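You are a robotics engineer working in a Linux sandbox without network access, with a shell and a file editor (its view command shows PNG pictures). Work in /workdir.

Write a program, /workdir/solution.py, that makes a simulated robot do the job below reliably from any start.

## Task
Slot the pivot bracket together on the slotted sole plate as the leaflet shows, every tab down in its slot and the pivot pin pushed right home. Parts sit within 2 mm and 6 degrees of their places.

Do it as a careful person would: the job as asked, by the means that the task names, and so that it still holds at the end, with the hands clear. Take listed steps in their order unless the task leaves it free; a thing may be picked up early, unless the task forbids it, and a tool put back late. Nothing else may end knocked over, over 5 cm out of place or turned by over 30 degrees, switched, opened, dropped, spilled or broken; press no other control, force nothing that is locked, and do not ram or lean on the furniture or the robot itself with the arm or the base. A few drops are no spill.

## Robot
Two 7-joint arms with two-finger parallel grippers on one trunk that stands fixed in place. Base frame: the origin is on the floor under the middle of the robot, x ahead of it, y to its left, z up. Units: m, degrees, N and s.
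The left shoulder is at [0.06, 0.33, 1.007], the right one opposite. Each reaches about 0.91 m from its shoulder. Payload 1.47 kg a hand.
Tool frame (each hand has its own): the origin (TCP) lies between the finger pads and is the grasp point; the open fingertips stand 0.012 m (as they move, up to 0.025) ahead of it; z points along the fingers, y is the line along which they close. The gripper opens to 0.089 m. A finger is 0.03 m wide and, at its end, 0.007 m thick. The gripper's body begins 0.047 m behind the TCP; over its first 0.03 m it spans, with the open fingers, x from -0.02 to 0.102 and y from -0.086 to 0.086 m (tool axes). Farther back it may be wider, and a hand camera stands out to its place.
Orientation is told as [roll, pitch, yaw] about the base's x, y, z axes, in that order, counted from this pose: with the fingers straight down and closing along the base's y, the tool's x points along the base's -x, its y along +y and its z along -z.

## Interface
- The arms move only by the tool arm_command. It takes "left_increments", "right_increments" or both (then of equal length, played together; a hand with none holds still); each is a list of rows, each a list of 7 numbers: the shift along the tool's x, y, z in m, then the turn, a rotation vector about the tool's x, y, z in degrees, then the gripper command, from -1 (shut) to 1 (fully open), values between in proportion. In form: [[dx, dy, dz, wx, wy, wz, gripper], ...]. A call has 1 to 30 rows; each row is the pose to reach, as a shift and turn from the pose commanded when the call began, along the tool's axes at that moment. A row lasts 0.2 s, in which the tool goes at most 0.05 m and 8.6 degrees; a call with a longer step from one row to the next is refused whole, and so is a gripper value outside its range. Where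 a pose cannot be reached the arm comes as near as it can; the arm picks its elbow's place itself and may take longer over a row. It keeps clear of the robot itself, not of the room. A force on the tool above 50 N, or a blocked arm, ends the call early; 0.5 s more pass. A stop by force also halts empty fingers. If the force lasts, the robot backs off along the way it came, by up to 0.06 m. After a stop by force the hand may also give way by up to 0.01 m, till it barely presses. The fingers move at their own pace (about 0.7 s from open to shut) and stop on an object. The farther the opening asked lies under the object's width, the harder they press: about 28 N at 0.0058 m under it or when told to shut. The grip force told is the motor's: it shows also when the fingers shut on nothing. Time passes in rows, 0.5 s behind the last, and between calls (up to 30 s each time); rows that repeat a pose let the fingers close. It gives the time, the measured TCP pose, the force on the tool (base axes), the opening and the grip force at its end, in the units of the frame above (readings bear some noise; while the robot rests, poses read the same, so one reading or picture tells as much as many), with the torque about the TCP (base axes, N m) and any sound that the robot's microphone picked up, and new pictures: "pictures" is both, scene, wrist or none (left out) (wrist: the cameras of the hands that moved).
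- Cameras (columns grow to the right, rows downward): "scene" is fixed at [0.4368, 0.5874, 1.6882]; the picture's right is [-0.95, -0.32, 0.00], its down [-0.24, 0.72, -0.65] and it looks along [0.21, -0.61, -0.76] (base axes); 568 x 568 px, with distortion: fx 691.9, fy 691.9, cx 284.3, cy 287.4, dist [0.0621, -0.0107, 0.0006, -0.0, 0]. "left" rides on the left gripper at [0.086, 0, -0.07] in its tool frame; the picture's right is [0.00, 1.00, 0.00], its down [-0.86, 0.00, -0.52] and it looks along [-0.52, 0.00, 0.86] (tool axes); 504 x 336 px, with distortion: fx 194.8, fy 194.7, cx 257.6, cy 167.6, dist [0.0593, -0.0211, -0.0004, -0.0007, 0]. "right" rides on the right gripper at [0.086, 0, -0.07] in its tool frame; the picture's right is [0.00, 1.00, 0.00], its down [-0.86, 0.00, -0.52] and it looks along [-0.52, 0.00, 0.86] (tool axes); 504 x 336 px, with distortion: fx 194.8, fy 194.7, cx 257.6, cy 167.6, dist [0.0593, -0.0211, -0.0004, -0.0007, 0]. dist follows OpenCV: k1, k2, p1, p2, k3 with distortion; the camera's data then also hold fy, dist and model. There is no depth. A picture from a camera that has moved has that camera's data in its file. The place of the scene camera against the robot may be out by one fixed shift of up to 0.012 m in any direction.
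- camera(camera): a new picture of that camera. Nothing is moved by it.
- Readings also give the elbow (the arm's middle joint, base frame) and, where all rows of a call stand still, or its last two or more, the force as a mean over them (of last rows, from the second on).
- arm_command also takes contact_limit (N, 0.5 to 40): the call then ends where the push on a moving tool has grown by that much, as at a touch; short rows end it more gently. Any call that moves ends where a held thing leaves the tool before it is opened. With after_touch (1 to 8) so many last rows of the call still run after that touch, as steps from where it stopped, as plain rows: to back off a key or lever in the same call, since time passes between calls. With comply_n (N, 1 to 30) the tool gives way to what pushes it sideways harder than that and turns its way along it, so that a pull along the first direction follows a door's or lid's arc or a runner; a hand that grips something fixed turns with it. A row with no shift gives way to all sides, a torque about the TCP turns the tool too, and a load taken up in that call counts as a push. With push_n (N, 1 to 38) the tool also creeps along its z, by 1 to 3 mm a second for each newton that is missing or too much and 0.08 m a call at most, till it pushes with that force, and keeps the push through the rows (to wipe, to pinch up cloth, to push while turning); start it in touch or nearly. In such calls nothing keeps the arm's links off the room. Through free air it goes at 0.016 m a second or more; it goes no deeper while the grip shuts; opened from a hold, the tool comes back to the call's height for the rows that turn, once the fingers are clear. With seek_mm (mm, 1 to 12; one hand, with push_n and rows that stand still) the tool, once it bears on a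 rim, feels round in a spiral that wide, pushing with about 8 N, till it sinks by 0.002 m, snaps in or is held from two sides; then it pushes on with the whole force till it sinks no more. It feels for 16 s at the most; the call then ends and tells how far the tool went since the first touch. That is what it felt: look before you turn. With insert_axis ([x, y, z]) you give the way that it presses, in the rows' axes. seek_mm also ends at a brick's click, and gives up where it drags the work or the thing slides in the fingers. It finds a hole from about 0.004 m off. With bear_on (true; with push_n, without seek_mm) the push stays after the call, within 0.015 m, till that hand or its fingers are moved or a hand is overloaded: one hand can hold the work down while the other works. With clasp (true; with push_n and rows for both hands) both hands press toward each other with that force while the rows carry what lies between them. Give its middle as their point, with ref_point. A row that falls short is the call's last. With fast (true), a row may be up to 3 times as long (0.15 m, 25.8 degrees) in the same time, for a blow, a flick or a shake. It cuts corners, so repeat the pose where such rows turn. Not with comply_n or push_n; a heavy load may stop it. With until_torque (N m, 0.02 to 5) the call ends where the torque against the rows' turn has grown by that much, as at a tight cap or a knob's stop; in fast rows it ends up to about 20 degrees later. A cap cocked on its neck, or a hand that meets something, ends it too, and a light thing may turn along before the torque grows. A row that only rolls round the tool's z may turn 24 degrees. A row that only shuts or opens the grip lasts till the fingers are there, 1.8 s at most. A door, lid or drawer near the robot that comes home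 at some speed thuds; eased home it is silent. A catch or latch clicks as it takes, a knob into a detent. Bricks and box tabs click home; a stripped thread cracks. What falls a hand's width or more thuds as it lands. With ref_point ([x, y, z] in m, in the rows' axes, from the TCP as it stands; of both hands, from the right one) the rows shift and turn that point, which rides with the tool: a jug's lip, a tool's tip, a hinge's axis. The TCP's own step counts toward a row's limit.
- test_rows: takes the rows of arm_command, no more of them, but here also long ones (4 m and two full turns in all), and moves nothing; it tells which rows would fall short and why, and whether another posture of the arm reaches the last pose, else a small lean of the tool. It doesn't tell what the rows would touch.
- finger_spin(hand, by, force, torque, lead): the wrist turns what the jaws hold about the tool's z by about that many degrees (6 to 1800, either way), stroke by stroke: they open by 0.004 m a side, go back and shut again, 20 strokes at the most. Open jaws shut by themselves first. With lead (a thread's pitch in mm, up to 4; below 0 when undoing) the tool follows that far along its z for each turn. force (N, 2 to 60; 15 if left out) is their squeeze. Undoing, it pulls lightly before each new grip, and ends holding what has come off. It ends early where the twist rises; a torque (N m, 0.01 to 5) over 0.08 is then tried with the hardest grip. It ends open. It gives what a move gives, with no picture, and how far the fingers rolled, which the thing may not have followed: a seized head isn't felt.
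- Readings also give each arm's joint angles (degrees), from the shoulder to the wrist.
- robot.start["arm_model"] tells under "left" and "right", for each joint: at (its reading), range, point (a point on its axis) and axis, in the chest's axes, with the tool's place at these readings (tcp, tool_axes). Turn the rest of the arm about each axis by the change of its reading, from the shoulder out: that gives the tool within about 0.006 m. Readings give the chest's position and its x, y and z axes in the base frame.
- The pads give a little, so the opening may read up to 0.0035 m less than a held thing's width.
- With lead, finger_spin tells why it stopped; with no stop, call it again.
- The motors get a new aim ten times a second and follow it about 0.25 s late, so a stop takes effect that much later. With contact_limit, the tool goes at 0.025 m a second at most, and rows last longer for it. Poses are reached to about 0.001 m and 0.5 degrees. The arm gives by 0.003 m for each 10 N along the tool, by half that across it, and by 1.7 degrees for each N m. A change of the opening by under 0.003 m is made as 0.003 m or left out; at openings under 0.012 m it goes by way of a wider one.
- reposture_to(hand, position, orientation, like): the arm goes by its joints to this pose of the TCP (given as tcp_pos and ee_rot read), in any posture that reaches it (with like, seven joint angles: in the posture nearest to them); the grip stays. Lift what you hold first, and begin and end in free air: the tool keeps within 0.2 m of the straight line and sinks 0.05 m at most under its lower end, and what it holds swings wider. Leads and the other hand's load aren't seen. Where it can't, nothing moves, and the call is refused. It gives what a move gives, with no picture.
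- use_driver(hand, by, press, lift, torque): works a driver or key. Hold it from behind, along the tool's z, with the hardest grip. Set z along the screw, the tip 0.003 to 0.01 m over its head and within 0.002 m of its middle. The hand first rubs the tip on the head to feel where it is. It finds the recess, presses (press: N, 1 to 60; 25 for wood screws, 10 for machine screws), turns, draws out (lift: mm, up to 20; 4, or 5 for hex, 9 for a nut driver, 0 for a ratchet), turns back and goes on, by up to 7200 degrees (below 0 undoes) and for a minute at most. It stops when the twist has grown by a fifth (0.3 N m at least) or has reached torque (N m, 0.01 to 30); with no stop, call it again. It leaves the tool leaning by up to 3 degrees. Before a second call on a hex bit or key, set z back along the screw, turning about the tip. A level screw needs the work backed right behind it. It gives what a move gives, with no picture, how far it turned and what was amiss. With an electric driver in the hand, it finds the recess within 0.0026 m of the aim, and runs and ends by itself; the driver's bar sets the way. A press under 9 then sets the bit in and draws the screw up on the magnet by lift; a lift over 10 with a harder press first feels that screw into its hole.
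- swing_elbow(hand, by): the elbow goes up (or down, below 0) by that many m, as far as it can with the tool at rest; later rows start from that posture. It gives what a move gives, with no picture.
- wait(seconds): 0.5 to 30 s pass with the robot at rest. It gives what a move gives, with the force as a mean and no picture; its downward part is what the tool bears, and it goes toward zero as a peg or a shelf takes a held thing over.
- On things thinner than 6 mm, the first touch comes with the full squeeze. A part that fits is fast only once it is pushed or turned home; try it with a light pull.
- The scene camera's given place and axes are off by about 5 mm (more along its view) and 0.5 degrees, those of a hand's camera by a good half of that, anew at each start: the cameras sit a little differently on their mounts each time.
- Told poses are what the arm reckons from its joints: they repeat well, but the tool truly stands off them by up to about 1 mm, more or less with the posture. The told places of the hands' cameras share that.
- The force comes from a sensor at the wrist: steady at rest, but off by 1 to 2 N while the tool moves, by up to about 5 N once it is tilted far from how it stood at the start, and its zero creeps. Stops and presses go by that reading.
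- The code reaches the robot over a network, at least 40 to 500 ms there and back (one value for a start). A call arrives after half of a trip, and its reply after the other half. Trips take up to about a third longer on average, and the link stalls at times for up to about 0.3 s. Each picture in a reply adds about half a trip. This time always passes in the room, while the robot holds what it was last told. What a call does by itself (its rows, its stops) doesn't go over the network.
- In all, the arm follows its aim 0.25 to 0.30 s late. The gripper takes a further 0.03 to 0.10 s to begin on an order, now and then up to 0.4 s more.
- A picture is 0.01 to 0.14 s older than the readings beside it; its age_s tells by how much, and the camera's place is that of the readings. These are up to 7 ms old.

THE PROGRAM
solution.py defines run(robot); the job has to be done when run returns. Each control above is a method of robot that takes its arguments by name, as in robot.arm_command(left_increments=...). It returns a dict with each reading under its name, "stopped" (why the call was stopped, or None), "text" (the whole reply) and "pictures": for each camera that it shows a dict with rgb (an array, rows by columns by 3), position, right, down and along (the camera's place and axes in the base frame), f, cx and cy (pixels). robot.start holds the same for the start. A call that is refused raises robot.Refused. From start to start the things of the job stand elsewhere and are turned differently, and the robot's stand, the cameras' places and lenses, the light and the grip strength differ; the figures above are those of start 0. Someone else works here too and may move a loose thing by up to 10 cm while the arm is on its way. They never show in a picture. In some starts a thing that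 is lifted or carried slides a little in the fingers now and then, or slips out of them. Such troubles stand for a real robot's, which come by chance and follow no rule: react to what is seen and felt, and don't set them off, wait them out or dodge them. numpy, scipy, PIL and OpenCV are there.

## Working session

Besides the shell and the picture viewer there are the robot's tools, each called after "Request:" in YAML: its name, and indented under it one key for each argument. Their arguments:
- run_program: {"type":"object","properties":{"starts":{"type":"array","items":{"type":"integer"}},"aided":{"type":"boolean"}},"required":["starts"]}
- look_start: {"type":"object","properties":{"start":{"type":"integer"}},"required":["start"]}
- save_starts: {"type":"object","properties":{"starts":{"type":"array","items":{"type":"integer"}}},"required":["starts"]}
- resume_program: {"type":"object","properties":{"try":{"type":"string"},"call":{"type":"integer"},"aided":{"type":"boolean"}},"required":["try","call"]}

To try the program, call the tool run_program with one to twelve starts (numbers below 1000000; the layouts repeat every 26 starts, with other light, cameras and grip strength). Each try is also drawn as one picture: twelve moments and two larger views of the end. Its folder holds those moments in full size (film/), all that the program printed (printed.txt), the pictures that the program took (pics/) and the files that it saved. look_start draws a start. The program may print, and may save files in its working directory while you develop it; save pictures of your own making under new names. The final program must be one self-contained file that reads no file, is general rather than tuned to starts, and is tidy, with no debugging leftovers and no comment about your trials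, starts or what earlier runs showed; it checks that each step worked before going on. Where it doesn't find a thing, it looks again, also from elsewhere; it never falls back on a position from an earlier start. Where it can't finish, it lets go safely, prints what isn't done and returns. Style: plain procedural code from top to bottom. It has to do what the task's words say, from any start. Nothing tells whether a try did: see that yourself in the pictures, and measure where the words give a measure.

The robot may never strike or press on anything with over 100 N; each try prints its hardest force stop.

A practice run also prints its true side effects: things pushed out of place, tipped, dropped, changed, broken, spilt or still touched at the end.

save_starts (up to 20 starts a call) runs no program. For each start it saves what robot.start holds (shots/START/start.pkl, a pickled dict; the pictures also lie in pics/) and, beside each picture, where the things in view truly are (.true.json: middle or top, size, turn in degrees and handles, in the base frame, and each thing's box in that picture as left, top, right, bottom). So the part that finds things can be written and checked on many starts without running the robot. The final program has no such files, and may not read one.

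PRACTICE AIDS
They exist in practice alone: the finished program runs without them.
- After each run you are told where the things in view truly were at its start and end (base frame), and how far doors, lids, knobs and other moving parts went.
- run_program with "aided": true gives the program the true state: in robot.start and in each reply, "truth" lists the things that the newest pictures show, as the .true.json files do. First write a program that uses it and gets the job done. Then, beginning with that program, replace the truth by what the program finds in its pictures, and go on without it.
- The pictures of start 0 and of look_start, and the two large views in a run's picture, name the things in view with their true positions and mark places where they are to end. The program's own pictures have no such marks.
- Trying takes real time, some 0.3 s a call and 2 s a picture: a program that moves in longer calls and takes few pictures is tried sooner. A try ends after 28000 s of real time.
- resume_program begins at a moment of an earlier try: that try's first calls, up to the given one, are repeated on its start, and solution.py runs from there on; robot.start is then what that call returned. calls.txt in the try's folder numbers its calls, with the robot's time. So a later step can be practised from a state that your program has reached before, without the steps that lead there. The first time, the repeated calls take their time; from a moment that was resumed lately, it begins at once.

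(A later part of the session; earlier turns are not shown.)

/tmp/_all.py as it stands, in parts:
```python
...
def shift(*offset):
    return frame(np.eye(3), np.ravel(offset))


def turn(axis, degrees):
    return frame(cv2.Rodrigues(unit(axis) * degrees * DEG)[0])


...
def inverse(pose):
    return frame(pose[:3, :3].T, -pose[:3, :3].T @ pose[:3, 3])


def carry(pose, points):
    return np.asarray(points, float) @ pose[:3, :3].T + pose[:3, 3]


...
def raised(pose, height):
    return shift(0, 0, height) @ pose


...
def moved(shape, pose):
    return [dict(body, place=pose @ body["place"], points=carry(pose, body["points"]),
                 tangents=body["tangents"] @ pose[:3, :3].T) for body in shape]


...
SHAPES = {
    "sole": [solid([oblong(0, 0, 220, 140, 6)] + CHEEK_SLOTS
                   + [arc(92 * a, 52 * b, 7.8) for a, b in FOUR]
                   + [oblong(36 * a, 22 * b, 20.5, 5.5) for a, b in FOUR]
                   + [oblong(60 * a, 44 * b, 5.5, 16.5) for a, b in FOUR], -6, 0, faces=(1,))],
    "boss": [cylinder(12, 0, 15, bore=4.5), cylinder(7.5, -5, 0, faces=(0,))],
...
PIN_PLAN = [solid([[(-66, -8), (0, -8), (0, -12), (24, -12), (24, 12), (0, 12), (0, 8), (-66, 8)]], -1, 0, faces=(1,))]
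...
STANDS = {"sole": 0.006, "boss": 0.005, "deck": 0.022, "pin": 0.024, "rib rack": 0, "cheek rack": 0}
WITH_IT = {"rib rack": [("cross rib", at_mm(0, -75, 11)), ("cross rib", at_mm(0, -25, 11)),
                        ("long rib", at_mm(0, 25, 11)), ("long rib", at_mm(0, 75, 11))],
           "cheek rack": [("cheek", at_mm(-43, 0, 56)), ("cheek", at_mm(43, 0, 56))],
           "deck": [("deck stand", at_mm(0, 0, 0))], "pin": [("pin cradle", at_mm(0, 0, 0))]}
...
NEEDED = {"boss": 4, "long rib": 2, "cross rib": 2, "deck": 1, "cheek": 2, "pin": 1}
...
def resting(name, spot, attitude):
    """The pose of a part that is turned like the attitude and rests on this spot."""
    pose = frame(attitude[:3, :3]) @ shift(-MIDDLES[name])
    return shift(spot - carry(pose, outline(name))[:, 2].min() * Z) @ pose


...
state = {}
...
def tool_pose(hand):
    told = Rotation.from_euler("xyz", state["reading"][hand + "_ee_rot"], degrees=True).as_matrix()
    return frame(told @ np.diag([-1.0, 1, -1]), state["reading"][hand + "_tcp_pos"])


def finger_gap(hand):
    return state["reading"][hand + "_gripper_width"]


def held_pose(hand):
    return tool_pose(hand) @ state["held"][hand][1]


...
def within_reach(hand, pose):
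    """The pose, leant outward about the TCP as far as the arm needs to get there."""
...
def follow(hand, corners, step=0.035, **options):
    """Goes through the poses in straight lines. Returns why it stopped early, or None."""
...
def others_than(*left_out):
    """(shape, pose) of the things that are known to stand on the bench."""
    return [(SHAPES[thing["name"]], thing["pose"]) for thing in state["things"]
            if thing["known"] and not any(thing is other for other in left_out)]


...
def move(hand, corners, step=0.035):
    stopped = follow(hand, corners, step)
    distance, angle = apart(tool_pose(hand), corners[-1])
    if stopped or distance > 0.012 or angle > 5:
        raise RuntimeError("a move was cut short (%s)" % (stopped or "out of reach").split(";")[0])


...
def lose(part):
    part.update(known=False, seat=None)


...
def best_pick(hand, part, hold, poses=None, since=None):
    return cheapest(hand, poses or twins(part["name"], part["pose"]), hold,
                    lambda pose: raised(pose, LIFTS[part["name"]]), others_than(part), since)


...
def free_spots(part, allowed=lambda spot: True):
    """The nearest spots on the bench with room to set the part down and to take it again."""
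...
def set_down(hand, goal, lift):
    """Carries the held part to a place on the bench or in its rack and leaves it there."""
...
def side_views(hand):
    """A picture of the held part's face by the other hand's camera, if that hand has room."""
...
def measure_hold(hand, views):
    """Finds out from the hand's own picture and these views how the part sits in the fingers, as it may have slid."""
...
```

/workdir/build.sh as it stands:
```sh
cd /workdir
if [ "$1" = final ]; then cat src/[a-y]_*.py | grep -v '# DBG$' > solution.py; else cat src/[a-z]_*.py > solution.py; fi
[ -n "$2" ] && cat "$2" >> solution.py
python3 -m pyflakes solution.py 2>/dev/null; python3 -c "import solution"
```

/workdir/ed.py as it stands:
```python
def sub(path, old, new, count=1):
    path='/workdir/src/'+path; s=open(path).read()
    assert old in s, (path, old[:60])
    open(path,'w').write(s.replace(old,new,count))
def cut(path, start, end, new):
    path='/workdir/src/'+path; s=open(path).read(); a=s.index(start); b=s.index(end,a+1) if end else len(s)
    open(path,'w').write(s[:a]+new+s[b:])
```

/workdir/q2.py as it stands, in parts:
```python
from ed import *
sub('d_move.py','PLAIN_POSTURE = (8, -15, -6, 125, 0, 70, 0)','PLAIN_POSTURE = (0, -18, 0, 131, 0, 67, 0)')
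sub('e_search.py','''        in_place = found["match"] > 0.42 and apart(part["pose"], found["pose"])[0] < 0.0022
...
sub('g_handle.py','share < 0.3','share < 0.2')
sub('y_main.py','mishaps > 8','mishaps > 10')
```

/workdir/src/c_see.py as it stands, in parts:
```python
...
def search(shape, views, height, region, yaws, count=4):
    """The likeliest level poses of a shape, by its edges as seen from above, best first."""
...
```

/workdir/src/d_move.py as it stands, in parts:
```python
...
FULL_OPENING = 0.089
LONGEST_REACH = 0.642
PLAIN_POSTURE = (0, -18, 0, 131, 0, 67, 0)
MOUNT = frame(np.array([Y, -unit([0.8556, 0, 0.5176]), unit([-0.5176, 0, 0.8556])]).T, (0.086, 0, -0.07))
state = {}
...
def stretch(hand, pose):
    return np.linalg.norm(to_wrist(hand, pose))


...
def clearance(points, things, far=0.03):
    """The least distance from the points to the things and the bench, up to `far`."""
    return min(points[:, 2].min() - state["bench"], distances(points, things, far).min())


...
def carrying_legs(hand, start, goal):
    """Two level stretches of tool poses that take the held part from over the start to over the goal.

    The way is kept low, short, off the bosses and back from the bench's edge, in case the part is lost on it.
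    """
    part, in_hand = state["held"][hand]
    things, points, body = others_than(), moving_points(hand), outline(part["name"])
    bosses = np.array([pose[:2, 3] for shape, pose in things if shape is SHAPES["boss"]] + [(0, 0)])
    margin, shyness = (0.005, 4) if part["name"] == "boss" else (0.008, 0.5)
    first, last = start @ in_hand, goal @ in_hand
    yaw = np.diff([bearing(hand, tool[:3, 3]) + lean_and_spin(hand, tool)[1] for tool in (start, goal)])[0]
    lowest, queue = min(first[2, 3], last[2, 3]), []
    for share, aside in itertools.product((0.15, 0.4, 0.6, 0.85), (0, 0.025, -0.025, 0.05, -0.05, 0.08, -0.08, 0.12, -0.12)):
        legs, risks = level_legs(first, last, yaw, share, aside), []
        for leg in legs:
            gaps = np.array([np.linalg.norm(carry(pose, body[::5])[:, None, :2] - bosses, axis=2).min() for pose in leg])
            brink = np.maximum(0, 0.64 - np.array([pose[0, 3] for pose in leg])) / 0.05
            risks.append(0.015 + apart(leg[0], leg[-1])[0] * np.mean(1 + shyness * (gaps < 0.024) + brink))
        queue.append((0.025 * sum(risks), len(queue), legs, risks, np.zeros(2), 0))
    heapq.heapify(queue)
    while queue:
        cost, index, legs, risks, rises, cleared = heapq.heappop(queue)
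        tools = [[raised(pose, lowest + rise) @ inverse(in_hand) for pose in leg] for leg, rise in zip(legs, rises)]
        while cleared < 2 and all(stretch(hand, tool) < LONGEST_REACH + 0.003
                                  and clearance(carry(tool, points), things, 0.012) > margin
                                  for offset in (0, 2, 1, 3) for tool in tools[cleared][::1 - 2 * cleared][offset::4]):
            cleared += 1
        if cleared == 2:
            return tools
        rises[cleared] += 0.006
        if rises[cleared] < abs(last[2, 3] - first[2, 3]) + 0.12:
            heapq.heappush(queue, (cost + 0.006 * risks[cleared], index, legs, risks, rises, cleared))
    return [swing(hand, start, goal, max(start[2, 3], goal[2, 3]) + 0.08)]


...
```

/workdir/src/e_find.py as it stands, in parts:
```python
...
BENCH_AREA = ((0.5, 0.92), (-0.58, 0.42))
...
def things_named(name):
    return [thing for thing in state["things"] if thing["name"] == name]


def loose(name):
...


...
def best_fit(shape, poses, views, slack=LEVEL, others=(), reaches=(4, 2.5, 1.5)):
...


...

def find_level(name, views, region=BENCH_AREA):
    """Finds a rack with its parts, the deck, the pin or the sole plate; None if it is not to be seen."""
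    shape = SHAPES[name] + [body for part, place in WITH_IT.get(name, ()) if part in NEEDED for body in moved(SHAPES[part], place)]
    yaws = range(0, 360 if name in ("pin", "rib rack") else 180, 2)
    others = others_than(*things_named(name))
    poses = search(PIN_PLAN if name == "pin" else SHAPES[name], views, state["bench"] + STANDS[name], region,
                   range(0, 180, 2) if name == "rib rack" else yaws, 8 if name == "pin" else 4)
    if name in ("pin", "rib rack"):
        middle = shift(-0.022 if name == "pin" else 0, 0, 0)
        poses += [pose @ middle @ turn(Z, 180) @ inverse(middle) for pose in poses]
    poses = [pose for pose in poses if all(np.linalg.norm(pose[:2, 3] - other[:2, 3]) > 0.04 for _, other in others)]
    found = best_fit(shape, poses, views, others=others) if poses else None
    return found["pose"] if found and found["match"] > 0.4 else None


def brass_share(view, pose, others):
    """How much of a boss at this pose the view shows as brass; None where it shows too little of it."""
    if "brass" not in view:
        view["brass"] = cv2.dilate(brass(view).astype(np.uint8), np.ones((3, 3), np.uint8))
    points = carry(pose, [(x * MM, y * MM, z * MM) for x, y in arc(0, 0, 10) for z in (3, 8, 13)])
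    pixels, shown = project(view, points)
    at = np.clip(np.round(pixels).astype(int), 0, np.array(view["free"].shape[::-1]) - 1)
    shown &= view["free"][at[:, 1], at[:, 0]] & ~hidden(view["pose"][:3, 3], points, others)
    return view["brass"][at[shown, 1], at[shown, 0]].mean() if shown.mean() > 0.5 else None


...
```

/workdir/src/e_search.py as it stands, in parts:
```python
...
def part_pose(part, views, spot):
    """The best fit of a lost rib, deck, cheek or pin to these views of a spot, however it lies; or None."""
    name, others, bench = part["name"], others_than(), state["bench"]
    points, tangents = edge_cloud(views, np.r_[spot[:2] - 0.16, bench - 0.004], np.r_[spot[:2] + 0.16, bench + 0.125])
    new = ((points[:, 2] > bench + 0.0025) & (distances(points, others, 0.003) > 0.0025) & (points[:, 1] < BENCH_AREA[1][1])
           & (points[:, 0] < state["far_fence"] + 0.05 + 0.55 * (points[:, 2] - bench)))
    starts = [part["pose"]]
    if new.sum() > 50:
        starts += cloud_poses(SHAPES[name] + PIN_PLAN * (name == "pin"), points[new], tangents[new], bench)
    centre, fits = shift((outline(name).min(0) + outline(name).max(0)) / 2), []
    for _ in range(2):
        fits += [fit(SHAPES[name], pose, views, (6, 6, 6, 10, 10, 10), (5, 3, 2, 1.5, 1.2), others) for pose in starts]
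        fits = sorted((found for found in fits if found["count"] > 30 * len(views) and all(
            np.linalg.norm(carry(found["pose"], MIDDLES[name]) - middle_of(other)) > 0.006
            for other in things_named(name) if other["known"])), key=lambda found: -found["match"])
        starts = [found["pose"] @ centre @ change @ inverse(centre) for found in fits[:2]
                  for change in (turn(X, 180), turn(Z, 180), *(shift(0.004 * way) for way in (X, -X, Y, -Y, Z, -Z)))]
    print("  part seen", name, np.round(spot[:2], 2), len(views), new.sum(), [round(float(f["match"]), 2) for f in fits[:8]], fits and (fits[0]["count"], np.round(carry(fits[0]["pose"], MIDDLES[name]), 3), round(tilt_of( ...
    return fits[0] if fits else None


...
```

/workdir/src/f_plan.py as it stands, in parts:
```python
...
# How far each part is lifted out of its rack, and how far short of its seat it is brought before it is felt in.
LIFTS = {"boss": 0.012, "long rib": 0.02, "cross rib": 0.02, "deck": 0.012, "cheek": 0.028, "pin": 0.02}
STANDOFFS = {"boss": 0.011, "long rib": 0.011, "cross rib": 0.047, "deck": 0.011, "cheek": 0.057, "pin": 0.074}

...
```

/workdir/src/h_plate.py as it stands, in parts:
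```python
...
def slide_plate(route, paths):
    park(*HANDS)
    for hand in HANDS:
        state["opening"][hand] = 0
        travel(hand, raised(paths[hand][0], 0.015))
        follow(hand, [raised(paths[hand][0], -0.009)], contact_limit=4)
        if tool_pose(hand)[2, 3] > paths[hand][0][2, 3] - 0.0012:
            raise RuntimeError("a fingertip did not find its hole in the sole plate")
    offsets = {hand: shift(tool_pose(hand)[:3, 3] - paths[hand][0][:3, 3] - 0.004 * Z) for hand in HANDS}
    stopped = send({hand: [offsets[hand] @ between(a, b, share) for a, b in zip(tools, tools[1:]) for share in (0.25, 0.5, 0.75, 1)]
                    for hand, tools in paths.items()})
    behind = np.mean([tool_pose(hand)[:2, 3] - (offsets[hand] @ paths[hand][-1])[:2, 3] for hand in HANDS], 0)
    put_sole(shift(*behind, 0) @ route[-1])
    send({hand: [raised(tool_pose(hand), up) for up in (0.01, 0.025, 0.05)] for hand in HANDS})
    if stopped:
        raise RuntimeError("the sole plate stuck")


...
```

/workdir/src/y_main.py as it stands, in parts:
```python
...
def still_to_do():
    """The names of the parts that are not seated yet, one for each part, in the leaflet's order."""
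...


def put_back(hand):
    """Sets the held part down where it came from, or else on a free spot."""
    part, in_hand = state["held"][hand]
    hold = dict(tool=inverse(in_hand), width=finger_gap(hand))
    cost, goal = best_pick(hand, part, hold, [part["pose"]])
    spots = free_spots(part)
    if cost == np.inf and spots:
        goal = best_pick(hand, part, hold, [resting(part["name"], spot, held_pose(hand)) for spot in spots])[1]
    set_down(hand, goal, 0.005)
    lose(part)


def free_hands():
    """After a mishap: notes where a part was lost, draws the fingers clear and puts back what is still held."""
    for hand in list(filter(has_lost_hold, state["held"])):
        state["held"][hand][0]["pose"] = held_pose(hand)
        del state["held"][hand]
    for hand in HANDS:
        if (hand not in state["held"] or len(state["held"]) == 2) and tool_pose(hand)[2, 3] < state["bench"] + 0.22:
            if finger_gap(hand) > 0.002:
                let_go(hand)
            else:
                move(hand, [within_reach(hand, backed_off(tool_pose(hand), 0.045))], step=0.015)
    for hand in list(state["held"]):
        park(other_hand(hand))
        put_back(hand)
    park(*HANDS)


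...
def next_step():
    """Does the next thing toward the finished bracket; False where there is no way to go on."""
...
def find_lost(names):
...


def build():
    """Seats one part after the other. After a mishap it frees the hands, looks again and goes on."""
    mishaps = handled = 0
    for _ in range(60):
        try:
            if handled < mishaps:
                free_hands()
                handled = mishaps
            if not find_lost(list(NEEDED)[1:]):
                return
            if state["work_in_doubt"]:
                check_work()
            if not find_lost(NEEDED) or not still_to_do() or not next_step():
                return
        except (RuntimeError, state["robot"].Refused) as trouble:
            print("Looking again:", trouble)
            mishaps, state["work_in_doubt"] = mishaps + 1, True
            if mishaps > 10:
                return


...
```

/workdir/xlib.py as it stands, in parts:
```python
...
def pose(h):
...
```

```bash
cd /workdir && cat src/c_see.py; cat t10.py; cat dev.py
```

```text
# ---------------------------------------------------------------- cameras and edge fitting

def project(view, points):
    """Pixels of base-frame points, and whether they lie well inside the picture."""
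    local = carry(inverse(view["pose"]), points)
    depth = np.maximum(local[..., 2], 1e-3)
    x, y = np.clip(local[..., 0] / depth, -2, 2), np.clip(local[..., 1] / depth, -2, 2)
    k1, k2, p1, p2, k3 = view["dist"]
    r2 = np.minimum(x * x + y * y, 3)
    gain = 1 + r2 * (k1 + r2 * (k2 + r2 * k3))
    u = view["f"][0] * (x * gain + 2 * p1 * x * y + p2 * (r2 + 2 * x * x)) + view["c"][0]
    v = view["f"][1] * (y * gain + p1 * (r2 + 2 * y * y) + 2 * p2 * x * y) + view["c"][1]
    rows, cols = view["rgb"].shape[:2]
    inside = (depth > 0.02) & (u > 3) & (u < cols - 4) & (v > 3) & (v < rows - 4)
    return np.stack([u, v], -1), inside


def make_view(picture):
    """A picture with its camera's data; the pose's axes are right, down and along."""
    u, _, vt = np.linalg.svd(np.array([picture["right"], picture["down"], picture["along"]], float).T)
    rgb = np.asarray(picture["rgb"], np.float32)
    return dict(pose=frame(u @ vt, picture["position"]), rgb=rgb, tone=16 * np.sqrt(rgb + 12),
                f=(picture["f"], picture.get("fy", picture["f"])), c=(picture["cx"], picture["cy"]),
                dist=picture.get("dist", np.zeros(5)), free=np.ones(rgb.shape[:2], bool), hand=None)


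def sample(image, pixels):
    grid = pixels.astype(np.float32).reshape(len(pixels), -1, 2)
    values = cv2.remap(image, grid[..., 0], grid[..., 1], cv2.INTER_CUBIC, borderMode=cv2.BORDER_REPLICATE)
    return values.reshape(pixels.shape[:-1] + image.shape[2:])


def hidden(eye, points, things):
    """Which points one of the things, each a (shape, pose), hides from the eye."""
    blocked = np.zeros(len(points), bool)
    for shape, pose in things:
        for body in shape:
            local = inverse(pose @ body["place"])
            start = carry(local, eye) / MM
            way = carry(local, points) / MM - start
            way[np.abs(way) < 1e-9] = 1e-9
            a, b = (body["low"] + 0.2 - start) / way, (body["high"] - 0.2 - start) / way
            enter = np.maximum(np.minimum(a, b).max(1), 0)
            leave = np.minimum(np.maximum(a, b).min(1), 1)
            hit = np.flatnonzero((leave > enter) & ~blocked)
            along = enter[hit, None] + (leave - enter)[hit, None] * np.linspace(0, 1, 20)
            cells = np.round((start[:2] + along[..., None] * way[hit, None, :2] - body["corner"]) / CELL).astype(int)
            blocked[hit] = body["section"][cells[..., 1], cells[..., 0]].any(1)
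    return blocked


def visible_edges(view, shape, pose, others=()):
    """Points on the edges that this view should show, and their directions (part's frame)."""
    eye = view["pose"][:3, 3]
    points, tangents = [b["points"] for b in shape], [b["tangents"] for b in shape]
    for body in shape:
        if body["round"]:
            local = carry(inverse(pose @ body["place"]), eye) / MM
            spread = np.arccos(min(1, body["round"] / np.hypot(*local[:2])))
            levels = np.arange(body["low"][2] + 1.5, body["high"][2] - 1, 2)
            for angle in np.arctan2(local[1], local[0]) + np.array([spread, -spread]):
                rim = body["round"] * np.array([np.cos(angle), np.sin(angle)])
                points.append(carry(body["place"], np.array([[*rim, level] for level in levels]) * MM))
                tangents.append(np.tile(body["place"][:3, 2], (len(levels), 1)))
    points, tangents = np.vstack(points), np.vstack(tangents)
    world = carry(pose, points)
    pixels, keep = project(view, world)
    at = np.round(pixels[keep]).astype(int)
    keep[keep] = view["free"][at[:, 1], at[:, 0]]
    keep[keep] = ~hidden(eye, world[keep], [(shape, pose), *others])
    return points[keep], tangents[keep]


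def edge_normals(view, world, ways):
    pixels = project(view, world)[0]
    along = unit(project(view, world + ways * 1e-4)[0] - pixels)
    return pixels, along, along[:, ::-1] * [1, -1]


def find_edges(view, pose, points, tangents, reach):
    """Looks up to `reach` pixels across each edge: the pixel found, the edge's normal, a weight."""
    pixels, along, across = edge_normals(view, carry(pose, points), tangents @ pose[:3, :3].T)
    steps = np.arange(-np.ceil(reach) - 1, np.ceil(reach) + 1.1, 0.5)
    grid = (pixels[:, None, None] + steps[:, None, None] * across[:, None, None]
            + np.array([-1, 0, 1])[:, None] * along[:, None, None])
    profile = sample(view["tone"], grid).mean(2)
    slope = np.linalg.norm(profile[:, 2:] - profile[:, :-2], axis=2)
    left, mid, right = slope[:, :-2], slope[:, 1:-1], slope[:, 2:]
    merit = ((mid >= left) & (mid > right)) * mid ** 0.7 * np.exp(-(steps[2:-2] / reach) ** 2)
    best, row = merit.argmax(1), np.arange(len(points))
    left, mid, right = left[row, best], mid[row, best], right[row, best]
    offset = steps[2:-2][best] + np.clip(0.25 * (right - left) / np.maximum(2 * mid - left - right, 1e-6), -0.25, 0.25)
    weight = (merit[row, best] > 0) * np.clip((mid - 3) / 9, 0, 1)
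    return pixels + offset[:, None] * across, across, weight


def fit(shape, pose, views, slack, reaches=(6, 4, 2.5, 1.5, 1.2), others=(), prior=None):
    """Moves a shape onto its edges in the views.

    slack: how far it may stray from the prior along (mm) and about (degrees) its own axes.
    Gives the pose, the share of its visible edges that were found there (match), their
    number (count) and the information matrix.
    """
    prior = pose if prior is None else prior
    stiffness = 1 / (np.maximum(slack, 1e-4) * [MM, MM, MM, DEG, DEG, DEG]) ** 2
    for reach in reaches:
        seen = []
        for view in views:
            points, tangents = visible_edges(view, shape, pose, others)
            if len(points):
                seen.append((view, points, *find_edges(view, pose, points, tangents, reach)))
        if not seen:
            return dict(pose=pose, match=0, count=0, information=np.diag(stiffness))
        for _ in range(4):
            normal, pull = np.diag(stiffness), -stiffness * untwist(inverse(prior) @ pose)
            agree = []
            for view, points, found, across, weight in seen:
                world = carry(pose, points)
                pixels = project(view, world)[0]
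                miss = ((found - pixels) * across).sum(1)
                gain = np.stack([((project(view, world + 1e-5 * axis)[0] - pixels) * across).sum(1) / 1e-5
                                 for axis in pose[:3, :3].T], 1)
                rows = np.hstack([gain, np.cross(points, gain)])
                trust = weight / (1 + (miss / (0.35 * reach)) ** 2) ** 2 / (0.4 * reach) ** 2
                normal += rows.T @ (rows * trust[:, None])
                pull += rows.T @ (miss * trust)
                agree.append(weight * np.exp(-miss ** 2))
            pose = pose @ twist(np.linalg.solve(normal, pull))
    agree = np.concatenate(agree)
    return dict(pose=pose, match=agree.mean(), count=len(agree), information=normal)


def edge_field(views, xs, ys, height):
    """Edge directions on a level plane as doubled-angle vectors, averaged over the views."""
    grid = np.stack([*np.meshgrid(xs, ys), np.full((len(ys), len(xs)), height)], -1)
    total, seen = np.zeros((len(ys), len(xs), 2), np.float32), np.zeros((len(ys), len(xs)), np.float32)
    for view in views:
        pixels, inside = project(view, grid)
        pixels = pixels.astype(np.float32)
        inside &= cv2.remap(view["free"].astype(np.uint8), pixels, None, cv2.INTER_NEAREST) > 0
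        flat = cv2.remap(view["tone"], cv2.resize(pixels, None, fx=2, fy=2), None, cv2.INTER_LINEAR)
        flat = cv2.GaussianBlur(flat, (0, 0), 0.7)
        gx, gy = cv2.Sobel(flat, cv2.CV_32F, 1, 0) / 8, cv2.Sobel(flat, cv2.CV_32F, 0, 1) / 8
        field = np.dstack([(gx * gx - gy * gy).sum(2), 2 * (gx * gy).sum(2)])
        field /= (gx * gx + gy * gy).sum(2)[..., None] + 25
        total += cv2.resize(field, inside.shape[::-1], interpolation=cv2.INTER_AREA) * inside[..., None]
        seen += inside
    return total / np.maximum(seen, 1)[..., None]


def search(shape, views, height, region, yaws, count=4):
    """The likeliest level poses of a shape, by its edges as seen from above, best first."""
    cell = 0.002
    points, tangents = np.vstack([b["points"] for b in shape]), np.vstack([b["tangents"] for b in shape])
    keep = (np.abs(tangents[:, 2]) < 0.01) & ~hidden(np.array([0, 0, 50.0]), points, [(shape, np.eye(4))])
    points, tangents = points[keep], tangents[keep]
    half = int(np.hypot(points[:, 0], points[:, 1]).max() / cell) + 2
    xs, ys = (np.arange(low - half * cell, high + half * cell, cell) for low, high in region)
    levels = np.round(points[:, 2] / MM)
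    fields = {level: edge_field(views, xs, ys, height + level * MM)
              for level in set(levels) if (levels == level).mean() > 0.1}
    best = np.full((len(ys) - 2 * half, len(xs) - 2 * half), -np.inf)
    best_yaw = np.zeros_like(best)
    for yaw in yaws:
        cells = np.round(carry(turn(Z, yaw), points)[:, :2] / cell).astype(int) + half
        doubled = 2 * (np.arctan2(tangents[:, 1], tangents[:, 0]) + (yaw + 90) * DEG)
        score = 0
        for level, field in fields.items():
            stencil, on = np.zeros((2 * half + 1, 2 * half + 1, 2), np.float32), levels == level
            stencil[cells[on, 1], cells[on, 0]] = np.c_[np.cos(doubled[on]), np.sin(doubled[on])]
            score = score + cv2.matchTemplate(field, stencil, cv2.TM_CCORR) / np.square(stencil).sum()
        best_yaw[score > best] = yaw
        best = np.maximum(best, score)
    poses = []
    for _ in range(count):
        row, col = np.unravel_index(best.argmax(), best.shape)
        poses.append(flat_pose(xs[col + half], ys[row + half], height, best_yaw[row, col]))
        best[max(0, row - 4):row + 5, max(0, col - 4):col + 5] = -np.inf
    return poses


def brass(view):
    """Pixels that are far yellower than the bench."""
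    rgb = cv2.GaussianBlur(view["rgb"], (0, 0), 0.7)
    ratio = (rgb[..., 2] + 8) / (rgb[..., 1] + 8)
    bright = rgb[..., 0] > 60
    return (ratio < 0.5 * np.median(ratio[bright & view["free"]])) & bright & (rgb[..., 1] > 0.45 * rgb[..., 0]) & view["free"]


def sight_lines(view, pixels):
    (fx, fy), (cx, cy) = view["f"], view["c"]
    lens = np.array([[fx, 0, cx], [0, fy, cy], [0, 0, 1]])
    flat = cv2.undistortPoints(np.reshape(pixels, (-1, 1, 2)).astype(float), lens, np.array(view["dist"], float))
    return unit(np.c_[flat[:, 0], np.ones(len(flat))] @ view["pose"][:3, :3].T)


def on_level(view, pixels, height):
    """Where the sight lines of these pixels meet a level plane."""
    ways, eye = sight_lines(view, pixels), view["pose"][:3, 3]
    return eye + ways * ((height - eye[2]) / np.minimum(ways[:, 2], -1e-3))[:, None]


def edge_planes(view):
    """The picture's edge pixels as sight lines and normals of the planes through eye and edge.

    Also, for each pixel of the picture, which of them is nearest and how well it lies on that one.
    """
    smooth = cv2.GaussianBlur(view["tone"], (0, 0), 0.8)
    gx, gy = cv2.Sobel(smooth, cv2.CV_32F, 1, 0), cv2.Sobel(smooth, cv2.CV_32F, 0, 1)
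    edges = (cv2.Canny(gx.astype(np.int16), gy.astype(np.int16), 14, 30, L2gradient=True) > 0) & view["free"]
    doubled = cv2.GaussianBlur(np.dstack([(gx * gx - gy * gy).sum(2), 2 * (gx * gy).sum(2)]), (0, 0), 0.8)[edges]
    angles, pixels = np.arctan2(doubled[:, 1], doubled[:, 0]) / 2, np.argwhere(edges)[:, ::-1]
    rays = sight_lines(view, pixels)
    planes = unit(np.cross(rays, sight_lines(view, pixels + np.c_[-np.sin(angles), np.cos(angles)])))
    gap, nearest = distance_transform_edt(~edges, return_indices=True)
    return dict(rays=rays, planes=planes, nearest=(np.cumsum(edges).reshape(edges.shape) - 1)[tuple(nearest)],
                closeness=np.exp(-(gap / 1.5) ** 2))


def edge_cloud(views, low, high):
    """Points in a box that lie on an edge in several views, and the directions of these edges."""
    edges, points, tangents = [edge_planes(view) for view in views], [], []
    for view, own in zip(views, edges):
        eye = view["pose"][:3, 3]
        samples = eye + own["rays"][::2, None] * np.arange(0.07, 0.42, 0.0012)[:, None]
        ray, step = np.nonzero(((samples > low) & (samples < high)).all(2))
        samples, weights, planes = samples[ray, step], [], []
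        for other, theirs in zip(views, edges):
            if other is not view:
                pixels, inside = project(other, samples)
                cols, rows = np.round(pixels * inside[:, None]).astype(int).T
                weights.append(theirs["closeness"][rows, cols] * inside)
                planes.append(theirs["nearest"][rows, cols])
        keep = np.sum(weights, 0) > 2
        planes = np.array([theirs["planes"][nearest[keep]] for theirs, nearest in zip((e for e in edges if e is not own), planes)])
        ways = unit(np.cross(own["planes"][::2][ray[keep]], planes))
        support = (np.array(weights)[:, keep] * np.exp(-(np.einsum("kni,jni->kjn", ways, planes) / 0.13) ** 2)).sum(1)
        order = np.argsort(-support.max(0))
        best = order[np.unique(ray[keep][order], return_index=True)[1]]
        best = best[support.max(0)[best] > 2.2]
        points.append(samples[keep][best])
        tangents.append(ways[support.argmax(0)[best], best])
    return np.vstack(points), np.vstack(tangents)


def axes_along(ways, rolls):
    """Rotations that take x to these directions, rolled about them by these angles."""
    side = unit(np.cross(ways, [0.31, 0.53, 0.79]))
    side = side * np.cos(rolls)[:, None] + np.cross(ways, side) * np.sin(rolls)[:, None]
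    return np.stack([ways, side, np.cross(ways, side)], 2)


def cloud_poses(shape, points, tangents, floor, count=14):
    """Poses that lay a shape's edges along those of the cloud, by random trials that are then refined."""
    chance, cell, corner = np.random.default_rng(0), 0.002, points.min(0) - 0.012
    index = np.full(((points.max(0) + 0.012 - corner) / cell).astype(int) + 1, -1)
    index[tuple(((points - corner) / cell).astype(int).T)] = np.arange(len(points))
    gap, nearest = distance_transform_edt(index < 0, cell, return_indices=True)
    way_there = tangents[index[tuple(nearest)]]
    body, ways = np.vstack([b["points"] for b in shape]), np.vstack([b["tangents"] for b in shape])

    def merit(axes, origins, some, tolerance):
        placed = body[some] @ axes.transpose(0, 2, 1) + origins[:, None]
        cells = tuple(np.clip(((placed - corner) / cell).astype(int), 0, np.array(gap.shape) - 1).transpose(2, 0, 1))
        along = ((ways[some] @ axes.transpose(0, 2, 1)) * way_there[cells]).sum(2)
        return (np.exp(-(gap[cells] / tolerance) ** 2) * along ** 4).mean(1) * (placed[..., 2].min(1) > floor - tolerance)

    trials = []
    for _ in range(12):
        there, here = chance.integers(len(points), size=20000), chance.integers(len(body), size=20000)
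        axes = (axes_along(tangents[there] * chance.choice([-1, 1], (20000, 1)), chance.uniform(0, 2 * np.pi, 20000))
                @ axes_along(ways[here], np.zeros(20000)).transpose(0, 2, 1))
        origins = points[there] - np.einsum("nij,nj->ni", axes, body[here])
        best = np.argsort(-merit(axes, origins, chance.choice(len(body), 40, False), 0.006))[:25]
        trials += [frame(axes[k], origins[k]) for k in best]
    poses, some = np.array(trials), chance.choice(len(body), min(len(body), 120), False)
    for size in (1, 1, 0.7, 0.7, 0.5, 0.5, 0.3, 0.3):
        steps = np.array([np.eye(4)] + [twist(step) for step in chance.normal(0, size, (40, 6)) * ([0.003] * 3 + [0.06] * 3)])
        tried = (poses[:, None] @ steps).reshape(-1, 4, 4)
        merits = merit(tried[:, :3, :3], tried[:, :3, 3], some, 0.002 + 0.003 * size).reshape(len(poses), -1)
        poses = tried.reshape(len(poses), -1, 4, 4)[np.arange(len(poses)), merits.argmax(1)]
    distinct = []
    for pose in poses[np.argsort(-merits.max(1))]:
        if len(distinct) < count and all(cKDTree(carry(other, body)).query(carry(pose, body))[0].max() > 0.005 for other in distinct):
            distinct.append(pose)
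    return distinct


def finger_tip(width):
    """How far the fingertips stand ahead of the TCP at this opening."""
    return np.interp(width, [0, 0.012, 0.03, 0.05, 0.07, 0.089], [0.0246, 0.0253, 0.0251, 0.0229, 0.0187, 0.0123])


def gripper_lumps(width):
    """The hand as convex lumps, each given by its corners in the tool frame."""
    gap, tip = width / 2 / MM, finger_tip(width) / MM
    elbow_y, elbow_z = np.interp(gap, [0, 6, 18, 45], [54, 60, 70, 88]), np.interp(gap, [0, 18, 45], [-39, -50, -72])
    lumps = []
    for side in (1, -1):
        for half, outline in ((15, [(gap, tip), (gap + 7, tip), (gap + 7, tip - 42), (gap, tip - 42)]),
                              (9, [(gap, tip - 8), (gap + 14, tip - 8), (gap + 14, tip - 42), (gap, tip - 42)]),
                              (15, [(gap + 1, tip - 40), (gap + 16, tip - 42), (elbow_y, elbow_z + 4),
                                    (elbow_y - 4, elbow_z - 14), (50, -85), (min(gap + 1, 18), -50)])):
            lumps.append([(x, side * y, z) for x in (half, -half) for y, z in outline])
    for sections in (((20, -47), (21, -77)), ((21, -77), (28, -100), (36, -160))):
        lumps.append([(a * x, b * 50, z) for a, b in FOUR for x, z in sections])
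    lumps.append(list(itertools.product((-59, -30), (-25, 25), (-126, -85))))
    lumps.append([(x, y, z) for y in (-14, 14) for x, z in ((78, -77), (101, -66), (114, -89), (91, -103))])
    lumps.append([(x, y, z) for y in (-5, 5) for x, z in ((34, -133), (34, -122), (85, -91), (90, -100))])
    lumps.append([(44 * np.cos(a), 44 * np.sin(a), z) for a in np.arange(8) * np.pi / 4 for z in (-160, -290)])
    return [np.array(lump, float) * MM for lump in lumps]


def mask_lumps(view, tool, lumps):
    """Marks the pixels that these lumps of a hand cover."""
    covered = np.zeros(view["free"].shape, np.uint8)
    for lump in lumps:
        hull = cv2.convexHull(np.round(project(view, carry(tool, lump))[0]).astype(np.int32))
        cv2.fillConvexPoly(covered, hull, 1)
    view["free"] &= cv2.dilate(covered, np.ones((7, 7), np.uint8)) == 0
"""offline: play the whole plan on true layouts"""
from dev import *
import time,sys
m=load(*"abcdefghy")
m.print=lambda *a:None
for n in map(int,sys.argv[1:]):
    fake_world(m,n); S=m.state; out=[]
    def carry_out(w):
        p=w['part']; p['pose']=w['goal']
        on=m.is_on_plate(w['goal'][:3,3])
        if on: p['seat']=m.inverse(m.sole_pose())@w['goal']
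        out.append('%s%s%s:%.1f'%(p['name'][:2] ,'' if on else '>','R' if 'meeting' in w else '',w['cost']))
    def slide(route,paths):
        out.append('slide(%.2f %.2f %d)'%(*route[-1][:2,3],m.heading(route[-1]))); m.put_sole(route[-1])
    m.carry_out=carry_out; m.slide_plate=slide; t=time.time()
    while m.still_to_do() and m.next_step(): pass
    print(n,' '.join(out),'LEFT '+str(m.still_to_do()) if m.still_to_do() else '','%ds'%(time.time()-t),flush=True)
import numpy as np, cv2, json, pickle
def loadpic(png):
    d=json.load(open(png[:-4]+'.json'))
    for k in ('position','right','down','along','dist'): d[k]=np.array(d[k],float)
    d['rgb']=cv2.imread(png)[:,:,::-1].copy()
    return d
def KR(p):
    K=np.array([[p['f'],0,p['cx']],[0,p.get('fy',p['f']),p['cy']],[0,0,1]])
    R=np.array([p['right'],p['down'],p['along']],float)
    u,_,vt=np.linalg.svd(R)
    return K,u@vt
def proj(p,P):
    K,R=KR(p); P=np.asarray(P,float); sh=P.shape[:-1]
    Q=(P.reshape(-1,3)-p['position'])@R.T
    x,y=Q[:,0]/Q[:,2],Q[:,1]/Q[:,2]; k1,k2,p1,p2,k3=p['dist']; r2=x*x+y*y
    g=1+k1*r2+k2*r2*r2+k3*r2**3
    xd=x*g+2*p1*x*y+p2*(r2+2*x*x); yd=y*g+p1*(r2+2*y*y)+2*p2*x*y
    return np.stack([K[0,0]*xd+K[0,2],K[1,1]*yd+K[1,2]],-1).reshape(sh+(2,))
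def rays(p,uv):
    K,R=KR(p)
    n=cv2.undistortPointsIter(np.asarray(uv,float).reshape(-1,1,2),K,p['dist'],None,None,(3,50,1e-10)).reshape(-1,2)
    d=np.c_[n,np.ones(len(n))]@R
    return d/np.linalg.norm(d,axis=1)[:,None]
def onz(p,uv,z):
    d=rays(p,uv); return p['position']+d*((z-p['position'][2])/d[:,2])[:,None]
def rect(p,o,ex,ey,w,h,res):
    u,v=np.meshgrid((np.arange(int(w/res))+.5)*res-w/2,(np.arange(int(h/res))+.5)*res-h/2)
    P=np.asarray(o)+u[...,None]*np.asarray(ex)+v[...,None]*np.asarray(ey)
    m=proj(p,P).astype(np.float32)
    return cv2.remap(p['rgb'],m[...,0],m[...,1],cv2.INTER_CUBIC)
def save(n,im): cv2.imwrite(n,np.ascontiguousarray(im[:,:,::-1]) if im.ndim==3 else im)
def load(*names):
    import glob,types
    m=types.ModuleType('sol'); src=''.join(open(f).read() for f in sorted(glob.glob('/workdir/src/*.py')) if not names or f.split('/')[-1][0] in names)
    open('/tmp/_all.py','w').write(src); exec(compile(src,'/tmp/_all.py','exec'),m.__dict__); return m
def overlay(m,view,things,k=3,mask=False,others=()):
    im=view['rgb'].astype(np.uint8).copy()
    if mask: im[~view['free']]=im[~view['free']]//2+np.array([0,0,100],np.uint8)
    im=cv2.resize(im,None,fx=k,fy=k,interpolation=cv2.INTER_CUBIC)
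    for i,(shape,pose) in enumerate(things):
        P,T=m.visible_edges(view,shape,pose,[t for j,t in enumerate(things) if j!=i]+list(others))
        if len(P):
            for u,v in m.project(view,m.carry(pose,P))[0]: cv2.circle(im,(int(((u+.5)*k-.5)*16),int(((v+.5)*k-.5)*16)),16,(0,255,0),-1,cv2.LINE_AA,4)
    return im
np.set_printoptions(precision=2,suppress=True,linewidth=170)
def views_of(m,run):
    out=[]
    with open(f'/workdir/runs/{run}/views.pkl','rb') as f:
        while True:
            try: d=pickle.load(f)
            except EOFError: break
            d['rgb']=d['rgb'].astype(np.float32); d['tone']=16*np.sqrt(d['rgb']+12); d['free']=np.ones(d['rgb'].shape[:2],bool); m.mask_lumps(d,d['tool'],m.gripper_lumps(d['gap'])[:7]); out.append(d)
    return out
class Fake:
    def __init__(s,n): s.start=pickle.load(open(f'/workdir/shots/{n%26}/start.pkl','rb'))
def truth(n): return json.load(open(f'/workdir/shots/{n%26}/pics/000_scene.true.json'))['things']

def fake_world(m,n):
    """state from the truth of layout n"""
    m.begin(Fake(n)); T=truth(n); S=m.state
    g=lambda nm:[t for t in T if t['name']==nm]
    t=g('slotted sole plate')[0]; m.add_thing('sole',m.flat_pose(*t['centre'][:2],0.746,t['yaw']))
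    d=g('narrow deck plate')[0]; o=d['centre'][1]+0.29
    for name,pose in (('rib rack',m.flat_pose(.685,.195+o,.74,-90)),('deck',m.flat_pose(.67,-.29+o,.762,-90)),('cheek rack',m.flat_pose(.765,-.29+o,.74,-90)),('pin',m.flat_pose(.584,-.312+o,.764,-90))):
        m.add_thing(name,pose)
        for p,pl in m.WITH_IT[name]: m.add_thing(p,pose@pl)
    for t in g('threaded weld boss'): m.add_thing('boss',m.flat_pose(*t['centre'][:2],0.745,0))
    S['far_fence']=max(.82,*(t['pose'][0,3]+.03 for t in S['things'])); S['side_fence']=min(t['pose'][1,3]-(0.19 if t['name']=='deck' else 0.07) for t in S['things'])
    return o
CENTRE={'boss':(0,0,5),'long rib':(0,0,20),'cross rib':(0,0,17.5),'deck':(0,0,3),'cheek':(0,0,3),'pin':(-20.75,0,0),'sole':(0,0,-3)}
def true_near(v,name,p):
    c=[t for t in v['truth'] or [] if name in t['name'] and 'stop' not in t['name']]
    return min(c,key=lambda t:np.linalg.norm(np.array(t['centre'])-p)) if c else None
def held_errors(m,V):
    for k,v in enumerate(V):
        for h,(n,q) in v['held'].items():
            if h!=v['hand']: continue
            P=v['tool']@q; c=m.carry(P,np.array(CENTRE[n])*1e-3); t=true_near(v,n,c)
            S=[x for x in v['things'] if x['name']=='sole'][0]['pose']; cs=m.carry(S,np.array(CENTRE['sole'])*1e-3); ts=true_near(v,'sole',cs)
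            if t: print(k,round(v['t']),n,h,'true-est',(np.array(t['centre'])-c)@P[:3,:3]*1e3,'tilt',t.get('tilt'),'| sole',(np.array(ts['centre'])-cs)*1e3 if ts else None)
def six(a,b):
    from scipy.spatial.transform import Rotation as R
    p=np.linalg.inv(a)@b; return np.round(np.r_[p[:3,3]*1e3,R.from_matrix(p[:3,:3]).as_rotvec(degrees=True)],2)
_load=load
def load(*n):
    m=_load(*n); m.six=six; return m
def restore(m,run,k=-1):
    V=views_of(m,run); v=V[k]; m.begin(Fake(int(run.split('start')[1]))); S=m.state
    S['things']=[dict(t) for t in v['things']]; S['bench']=v['bench']; S.update({a:b for a,b in v['extra'].items() if a!='grip'})
    return V
```

```bash
cd /workdir && cat ed.py && grep -v "^      " runs/035_start16/log.txt | tail -30 | cut -c1-220; ls runs | tail -12; nproc
```

```text
def sub(path, old, new, count=1):
    path='/workdir/src/'+path; s=open(path).read()
    assert old in s, (path, old[:60])
    open(path,'w').write(s.replace(old,new,count))
def cut(path, start, end, new):
    path='/workdir/src/'+path; s=open(path).read(); a=s.index(start); b=s.index(end,a+1) if end else len(s)
    open(path,'w').write(s[:a]+new+s[b:])
   seat fit cross rib 0.77 153 [-0.59  0.41  0.4   1.11  0.16 -0.03] [np.float64(0.89), None, np.float64(0.62), None]
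   == cross rib left [0.609 0.196 0.751] lean 10 w 0.005 cost 2.2 to [ 0.651 -0.079  0.746]
   part fit cross rib 0.78 200 [-0.31  0.44  0.14  0.   -0.   -0.14]
   carry heights [6, 36] goal 22 via [0.703 0.1  ]
   held fit cross rib 0.86 87 [-0.7   0.08  0.28  0.14  0.48 -0.3 ]
   sole fit 0.73 929 [-0.08  0.56 -0.16  0.06 -0.11  0.07]
   in cross rib left 0 [-0.19  0.6   0.    0.1  -0.   -0.15]
   seat fit cross rib 0.68 167 [ 0.16  0.65  0.79  1.12 -0.06 -0.55] [np.float64(0.93), None, np.float64(0.36), None]
   == deck right [ 0.67  -0.289  0.762] lean 0 w 0.06 cost 1.3 to [ 0.656 -0.019  0.786]
   part fit deck 0.72 351 [-0.16  0.59  0.11 -0.   -0.    0.03]
   carry heights [18, 42] goal 23 via [ 0.639 -0.182]
   held fit deck 0.63 298 [-0.05  0.23  0.07  0.05 -0.04 -0.  ]
   sole fit 0.56 350 [-0.93  0.84 -0.61  0.02  0.03 -0.16]
   in deck right 0 [-0.1   0.25 -0.    0.1  -0.2   0.29]
   seat fit deck 0.71 325 [-0.26  0.41  0.5  -0.17 -0.32  0.32] [np.float64(0.92), np.float64(0.86), np.float64(0.79), np.float64(0.74)]
   == cheek right [ 0.765 -0.332  0.796] lean 0 w 0.005 cost 3.0 to [ 0.653 -0.04   0.792]
   part fit cheek 0.7 166 [ 0.05 -0.84  0.09  0.   -0.    0.66]
   carry heights [6, 30] goal 25 via [ 0.65  -0.174]
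   held fit cheek 0.75 71 [-0.16  0.51 -3.19  0.17 -3.3  -0.04]
   sole fit 0.69 1148 [ 0.4  -0.57 -0.24 -0.03 -0.19  0.09]
   in cheek right 0 [-0.21  0.18 -0.1   0.2  -0.1   0.3 ]
   seat fit cheek 0.76 152 [-0.08  0.12  0.05  0.15 -0.44  0.06] [np.float64(0.96), np.float64(0.88), np.float64(0.26), None]
   == cheek right [ 0.765 -0.246  0.796] lean 10 w 0.005 cost 3.0 to [0.658 0.    0.792]
   part fit cheek 0.68 177 [ 1.32  0.05  0.2  -0.    0.    0.44]
   carry heights [6, 30] goal 25 via [ 0.718 -0.017]
   held fit cheek 0.77 61 [-0.77  0.25 -0.14 -0.01 -3.72 -0.03]
   sole fit 0.72 1211 [ 0.29 -0.34 -0.23  0.09 -0.05 -0.13]
   in cheek right 0 [ 0.45 -1.08  0.1  -0.1   0.2  -0.19]
   seat fit cheek 0.74 93 [-0.2  -0.48  1.5   0.7  -0.97 -0.41] [np.float64(0.96), np.float64(0.73), np.float64(0.47), np.float64(0.23)]
Not seated: pin
033_start21
034_start10
035_start16
035_start17
035_start20
035_start22
035_start23
035_start24
035_start25
035_start28
035_start45
035_start8
2
```

```bash
cd /workdir && cp -r src src_v35 && cat > q.py <<'EOF'
from ed import *
sub('f_plan.py','''LIFTS = {"boss": 0.012, "long rib": 0.02, "cross rib": 0.02, "deck": 0.012, "cheek": 0.028, "pin": 0.02}
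STANDOFFS = {"boss": 0.011, "long rib": 0.011, "cross rib": 0.047, "deck": 0.011, "cheek": 0.057, "pin": 0.074}''',
'''LIFTS = {"boss": 0.016, "long rib": 0.026, "cross rib": 0.026, "deck": 0.018, "cheek": 0.038, "pin": 0.026}
STANDOFFS = {"boss": 0.018, "long rib": 0.02, "cross rib": 0.055, "deck": 0.02, "cheek": 0.065, "pin": 0.074}''')
sub('d_move.py','''LONGEST_REACH = 0.642
''','''LONGEST_REACH = 0.642
SLIDE = 0.012    # room that is kept under a carried part, as it may slide down in the fingers
''')
sub('d_move.py','''    margin, shyness = (0.005, 4) if part["name"] == "boss" else (0.008, 0.5)
''','''    margin, shyness = (0.004, 4) if part["name"] == "boss" else (0.006, 0.5)
''')
sub('d_move.py','''        while cleared < 2 and all(stretch(hand, tool) < LONGEST_REACH + 0.003
                                  and clearance(carry(tool, points), things, 0.012) > margin
                                  for offset in (0, 2, 1, 3) for tool in tools[cleared][::1 - 2 * cleared][offset::4]):
''','''        while cleared < 2 and all(stretch(hand, tool) < LONGEST_REACH + 0.003
                                  and clearance(carry(raised(tool @ in_hand, -SLIDE), body), things, 0.008) > margin - 0.003
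                                  and clearance(carry(tool, points), things, 0.012) > margin
                                  for offset in (0, 2, 1, 3) for tool in tools[cleared][::1 - 2 * cleared][offset::4]):
''')
EOF
python3 q.py; grep -n "sl[ia]d\|  hold" runs/03[35]*/log.txt | grep "  hold" | cut -c1-150 | head -30
```

```text
runs/035_start24/log.txt:284:  hold long rib 1 0.8 276 [-0.15  0.15 -2.76 -0.08  0.07 -0.32]
runs/035_start24/log.txt:363:  hold long rib 1 0.7 372 [-0.01 -0.32 -0.64  0.3  -0.33 -0.12]
runs/035_start24/log.txt:467:  hold cross rib 1 0.79 190 [-0.33 -0.06 -3.12  0.    0.63  0.02]
runs/035_start24/log.txt:530:  hold deck 1 0.76 493 [-0.31 -0.04 -4.04 -0.    0.08 -0.06]
runs/035_start24/log.txt:635:  hold cheek 1 0.74 65 [-3.86  0.01 -5.04 -0.04  4.55  0.02]
runs/035_start45/log.txt:468:  hold cheek 1 0.83 167 [-0.09  0.01  0.09  0.09 -0.57 -0.03]
runs/035_start8/log.txt:354:  hold deck 1 0.65 425 [-0.39  0.13 -2.69 -0.11 -0.02  0.08]
runs/035_start8/log.txt:479:  hold cheek 1 0.8 125 [-4.65  0.57 -0.35  0.02 -0.85  0.05]
```

```bash
cd /workdir && cat > q.py <<'EOF'
from ed import *
cut('y_main.py','def put_back(hand):','def free_hands','''def put_back(hand):
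    """Lifts the held part clear and sets it down where it came from, or else on a free spot."""
    move(hand, [within_reach(hand, raised(tool_pose(hand), 0.03))], step=0.01)
    measure_hold(hand, side_views(hand))
    part, in_hand = state["held"][hand]
    hold = dict(tool=inverse(in_hand), width=finger_gap(hand))
    cost, goal = best_pick(hand, part, hold, [part["pose"]])
    spots = free_spots(part)
    if cost == np.inf and spots:
        goal = best_pick(hand, part, hold, [resting(part["name"], spot, held_pose(hand)) for spot in spots])[1]
    set_down(hand, goal, 0.005)
    lose(part)


''')
cut('e_find.py','def find_level(','def brass_share','''def find_level(name, views):
    """Finds a rack with its parts, the deck, the pin or the sole plate; None if it is not to be seen."""
    shape = SHAPES[name] + [body for part, place in WITH_IT.get(name, ()) if part in NEEDED for body in moved(SHAPES[part], place)]
    others, height = others_than(*things_named(name)), state["bench"] + STANDS[name]
    if name == "pin":    # it is so plain that any tube resembles it, so each strip of the bench has its own candidates
        strips = np.linspace(*BENCH_AREA[1], 4)
        poses = [pose for ys in zip(strips, strips[1:]) for pose in search(PIN_PLAN, views, height, (BENCH_AREA[0], ys), 360, 5)]
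    else:
        poses = search(SHAPES[name], views, height, BENCH_AREA, 180, 4)
    if name in ("pin", "rib rack"):
        middle = shift(-0.022 if name == "pin" else 0, 0, 0)
        poses += [pose @ middle @ turn(Z, 180) @ inverse(middle) for pose in poses]
    poses = [pose for pose in poses if all(np.linalg.norm(pose[:2, 3] - other[:2, 3]) > 0.04 for _, other in others)]
    found = best_fit(shape, poses, views, others=others) if poses else None
    return found["pose"] if found and found["match"] > 0.4 else None


''')
sub('c_see.py','def search(shape, views, height, region, yaws, count=4):','def search(shape, views, height, region, degrees, count):')
sub('c_see.py','"""The likeliest level poses of a shape, by its edges as seen from above, best first."""','"""The likeliest level poses of a shape, turned by up to so many degrees, by its edges as seen from above."""')
sub('c_see.py','    for yaw in yaws:\n','    for yaw in range(0, degrees, 2):\n')
sub('h_plate.py','''        follow(hand, [raised(paths[hand][0], -0.009)], contact_limit=4)
        if tool_pose(hand)[2, 3] > paths[hand][0][2, 3] - 0.0012:
            raise''','''        for _ in range(2):
            follow(hand, [raised(paths[hand][0], -0.009)], contact_limit=4)
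            if tool_pose(hand)[2, 3] < paths[hand][0][2, 3] - 0.0012:
                break
        else:
            raise''')
sub('y_main.py','''            if not find_lost(NEEDED) or not still_to_do() or not next_step():
                return
''','''            if not find_lost(NEEDED) or not still_to_do() or not next_step() and not doubt_places():
                return
''')
sub('y_main.py','''def build():''','''def doubt_places():
    """Where the next parts cannot be handled they may have been seen wrongly, so each is sought once more."""
    parts = [part for part in loose(still_to_do()[0]) if not part.get("doubted")]
    for part in parts:
        part.update(known=False, doubted=True)
    return bool(parts)


def build():''')
EOF
python3 q.py; sh build.sh; cat t9.py | head -40
```

```text
from dev import *
import time,sys
m=load(*"abcdefghy")
def sets(run):
    L=[(' '.join(l.split()[1:-1]),int(l.split()[-1])) for l in open(f'runs/{run}/log.txt') if 'VIEWS' in l]
    return sorted(set(L),key=lambda e:e[1])
def world(v):
    m.state.update(things=[dict(t) for t in v['things']],bench=v['bench'],held={})
if __name__=='__main__':
  ims=[]
  for run in sys.argv[1:]:
    V=views_of(m,run); extra=[]
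    for name,k in sets(run):
        views=V[k:k+5]
        if len(views)<5: continue
        world(views[0]); m.state['things']+=extra
        part=[t for t in m.state['things'] if not t['known']][0]; c=m.middle_of(part); b=m.state['bench']
        t0=time.time(); P,T=m.edge_cloud(views,np.r_[c[:2]-.14,b-.004],np.r_[c[:2]+.14,b+.11]); n0=len(P); t1=time.time()
        others=m.others_than(); keep=(P[:,2]>b+.0025)&(m.distances(P,others,.003)>=.0025); P,T=P[keep],T[keep]
        poses=m.cloud_poses(m.SHAPES[name],P,T,b); t2=time.time()
        F=[m.fit(m.SHAPES[name],p,views,(6,6,6,10,10,10),(5,3,2,1.5,1.2),others) for p in poses]; t3=time.time()
        o=np.argsort([-f['match'] for f in F]); f=F[o[0]]
        ce=m.carry(f['pose'],np.array(CENTRE[name])*1e-3); tr=[true_near(v,name,ce) for v in views]; tr=[t for t in tr if t][0]
        print(run,name,n0,len(P),'%.1f %.1f %.1f'%(t1-t0,t2-t1,t3-t2),'rank',o[0],[round(float(F[i]['match']),2) for i in o[:5]],f['count'],'err',(np.array(tr['centre'])-ce)*1e3,'tilt %.0f/%s'%(m.tilt_of(f['pose']),tr.get('tilt')),'moved',(ce-c)*1e3)
        extra.append(dict(name=name,pose=f['pose'],seat=None,known=True))
        v=min(views,key=lambda v:m.unit(ce-v['pose'][:3,3])[2]); im=overlay(m,v,[(m.SHAPES[name],f['pose'])],k=2,others=others)
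        for u,w in m.project(v,P)[0]: cv2.circle(im,(int(u*2),int(w*2)),0,(255,0,0),-1)
        u,w=(m.project(v,ce)[0]*2).astype(int); u=np.clip(u,250,758); w=np.clip(w,200,472); ims.append(im[w-200:w+200,u-250:u+250])
  while len(ims)%4: ims.append(ims[0]*0)
  save('v/a.png',np.vstack([np.hstack(ims[i:i+4]) for i in range(0,len(ims),4)]))
```

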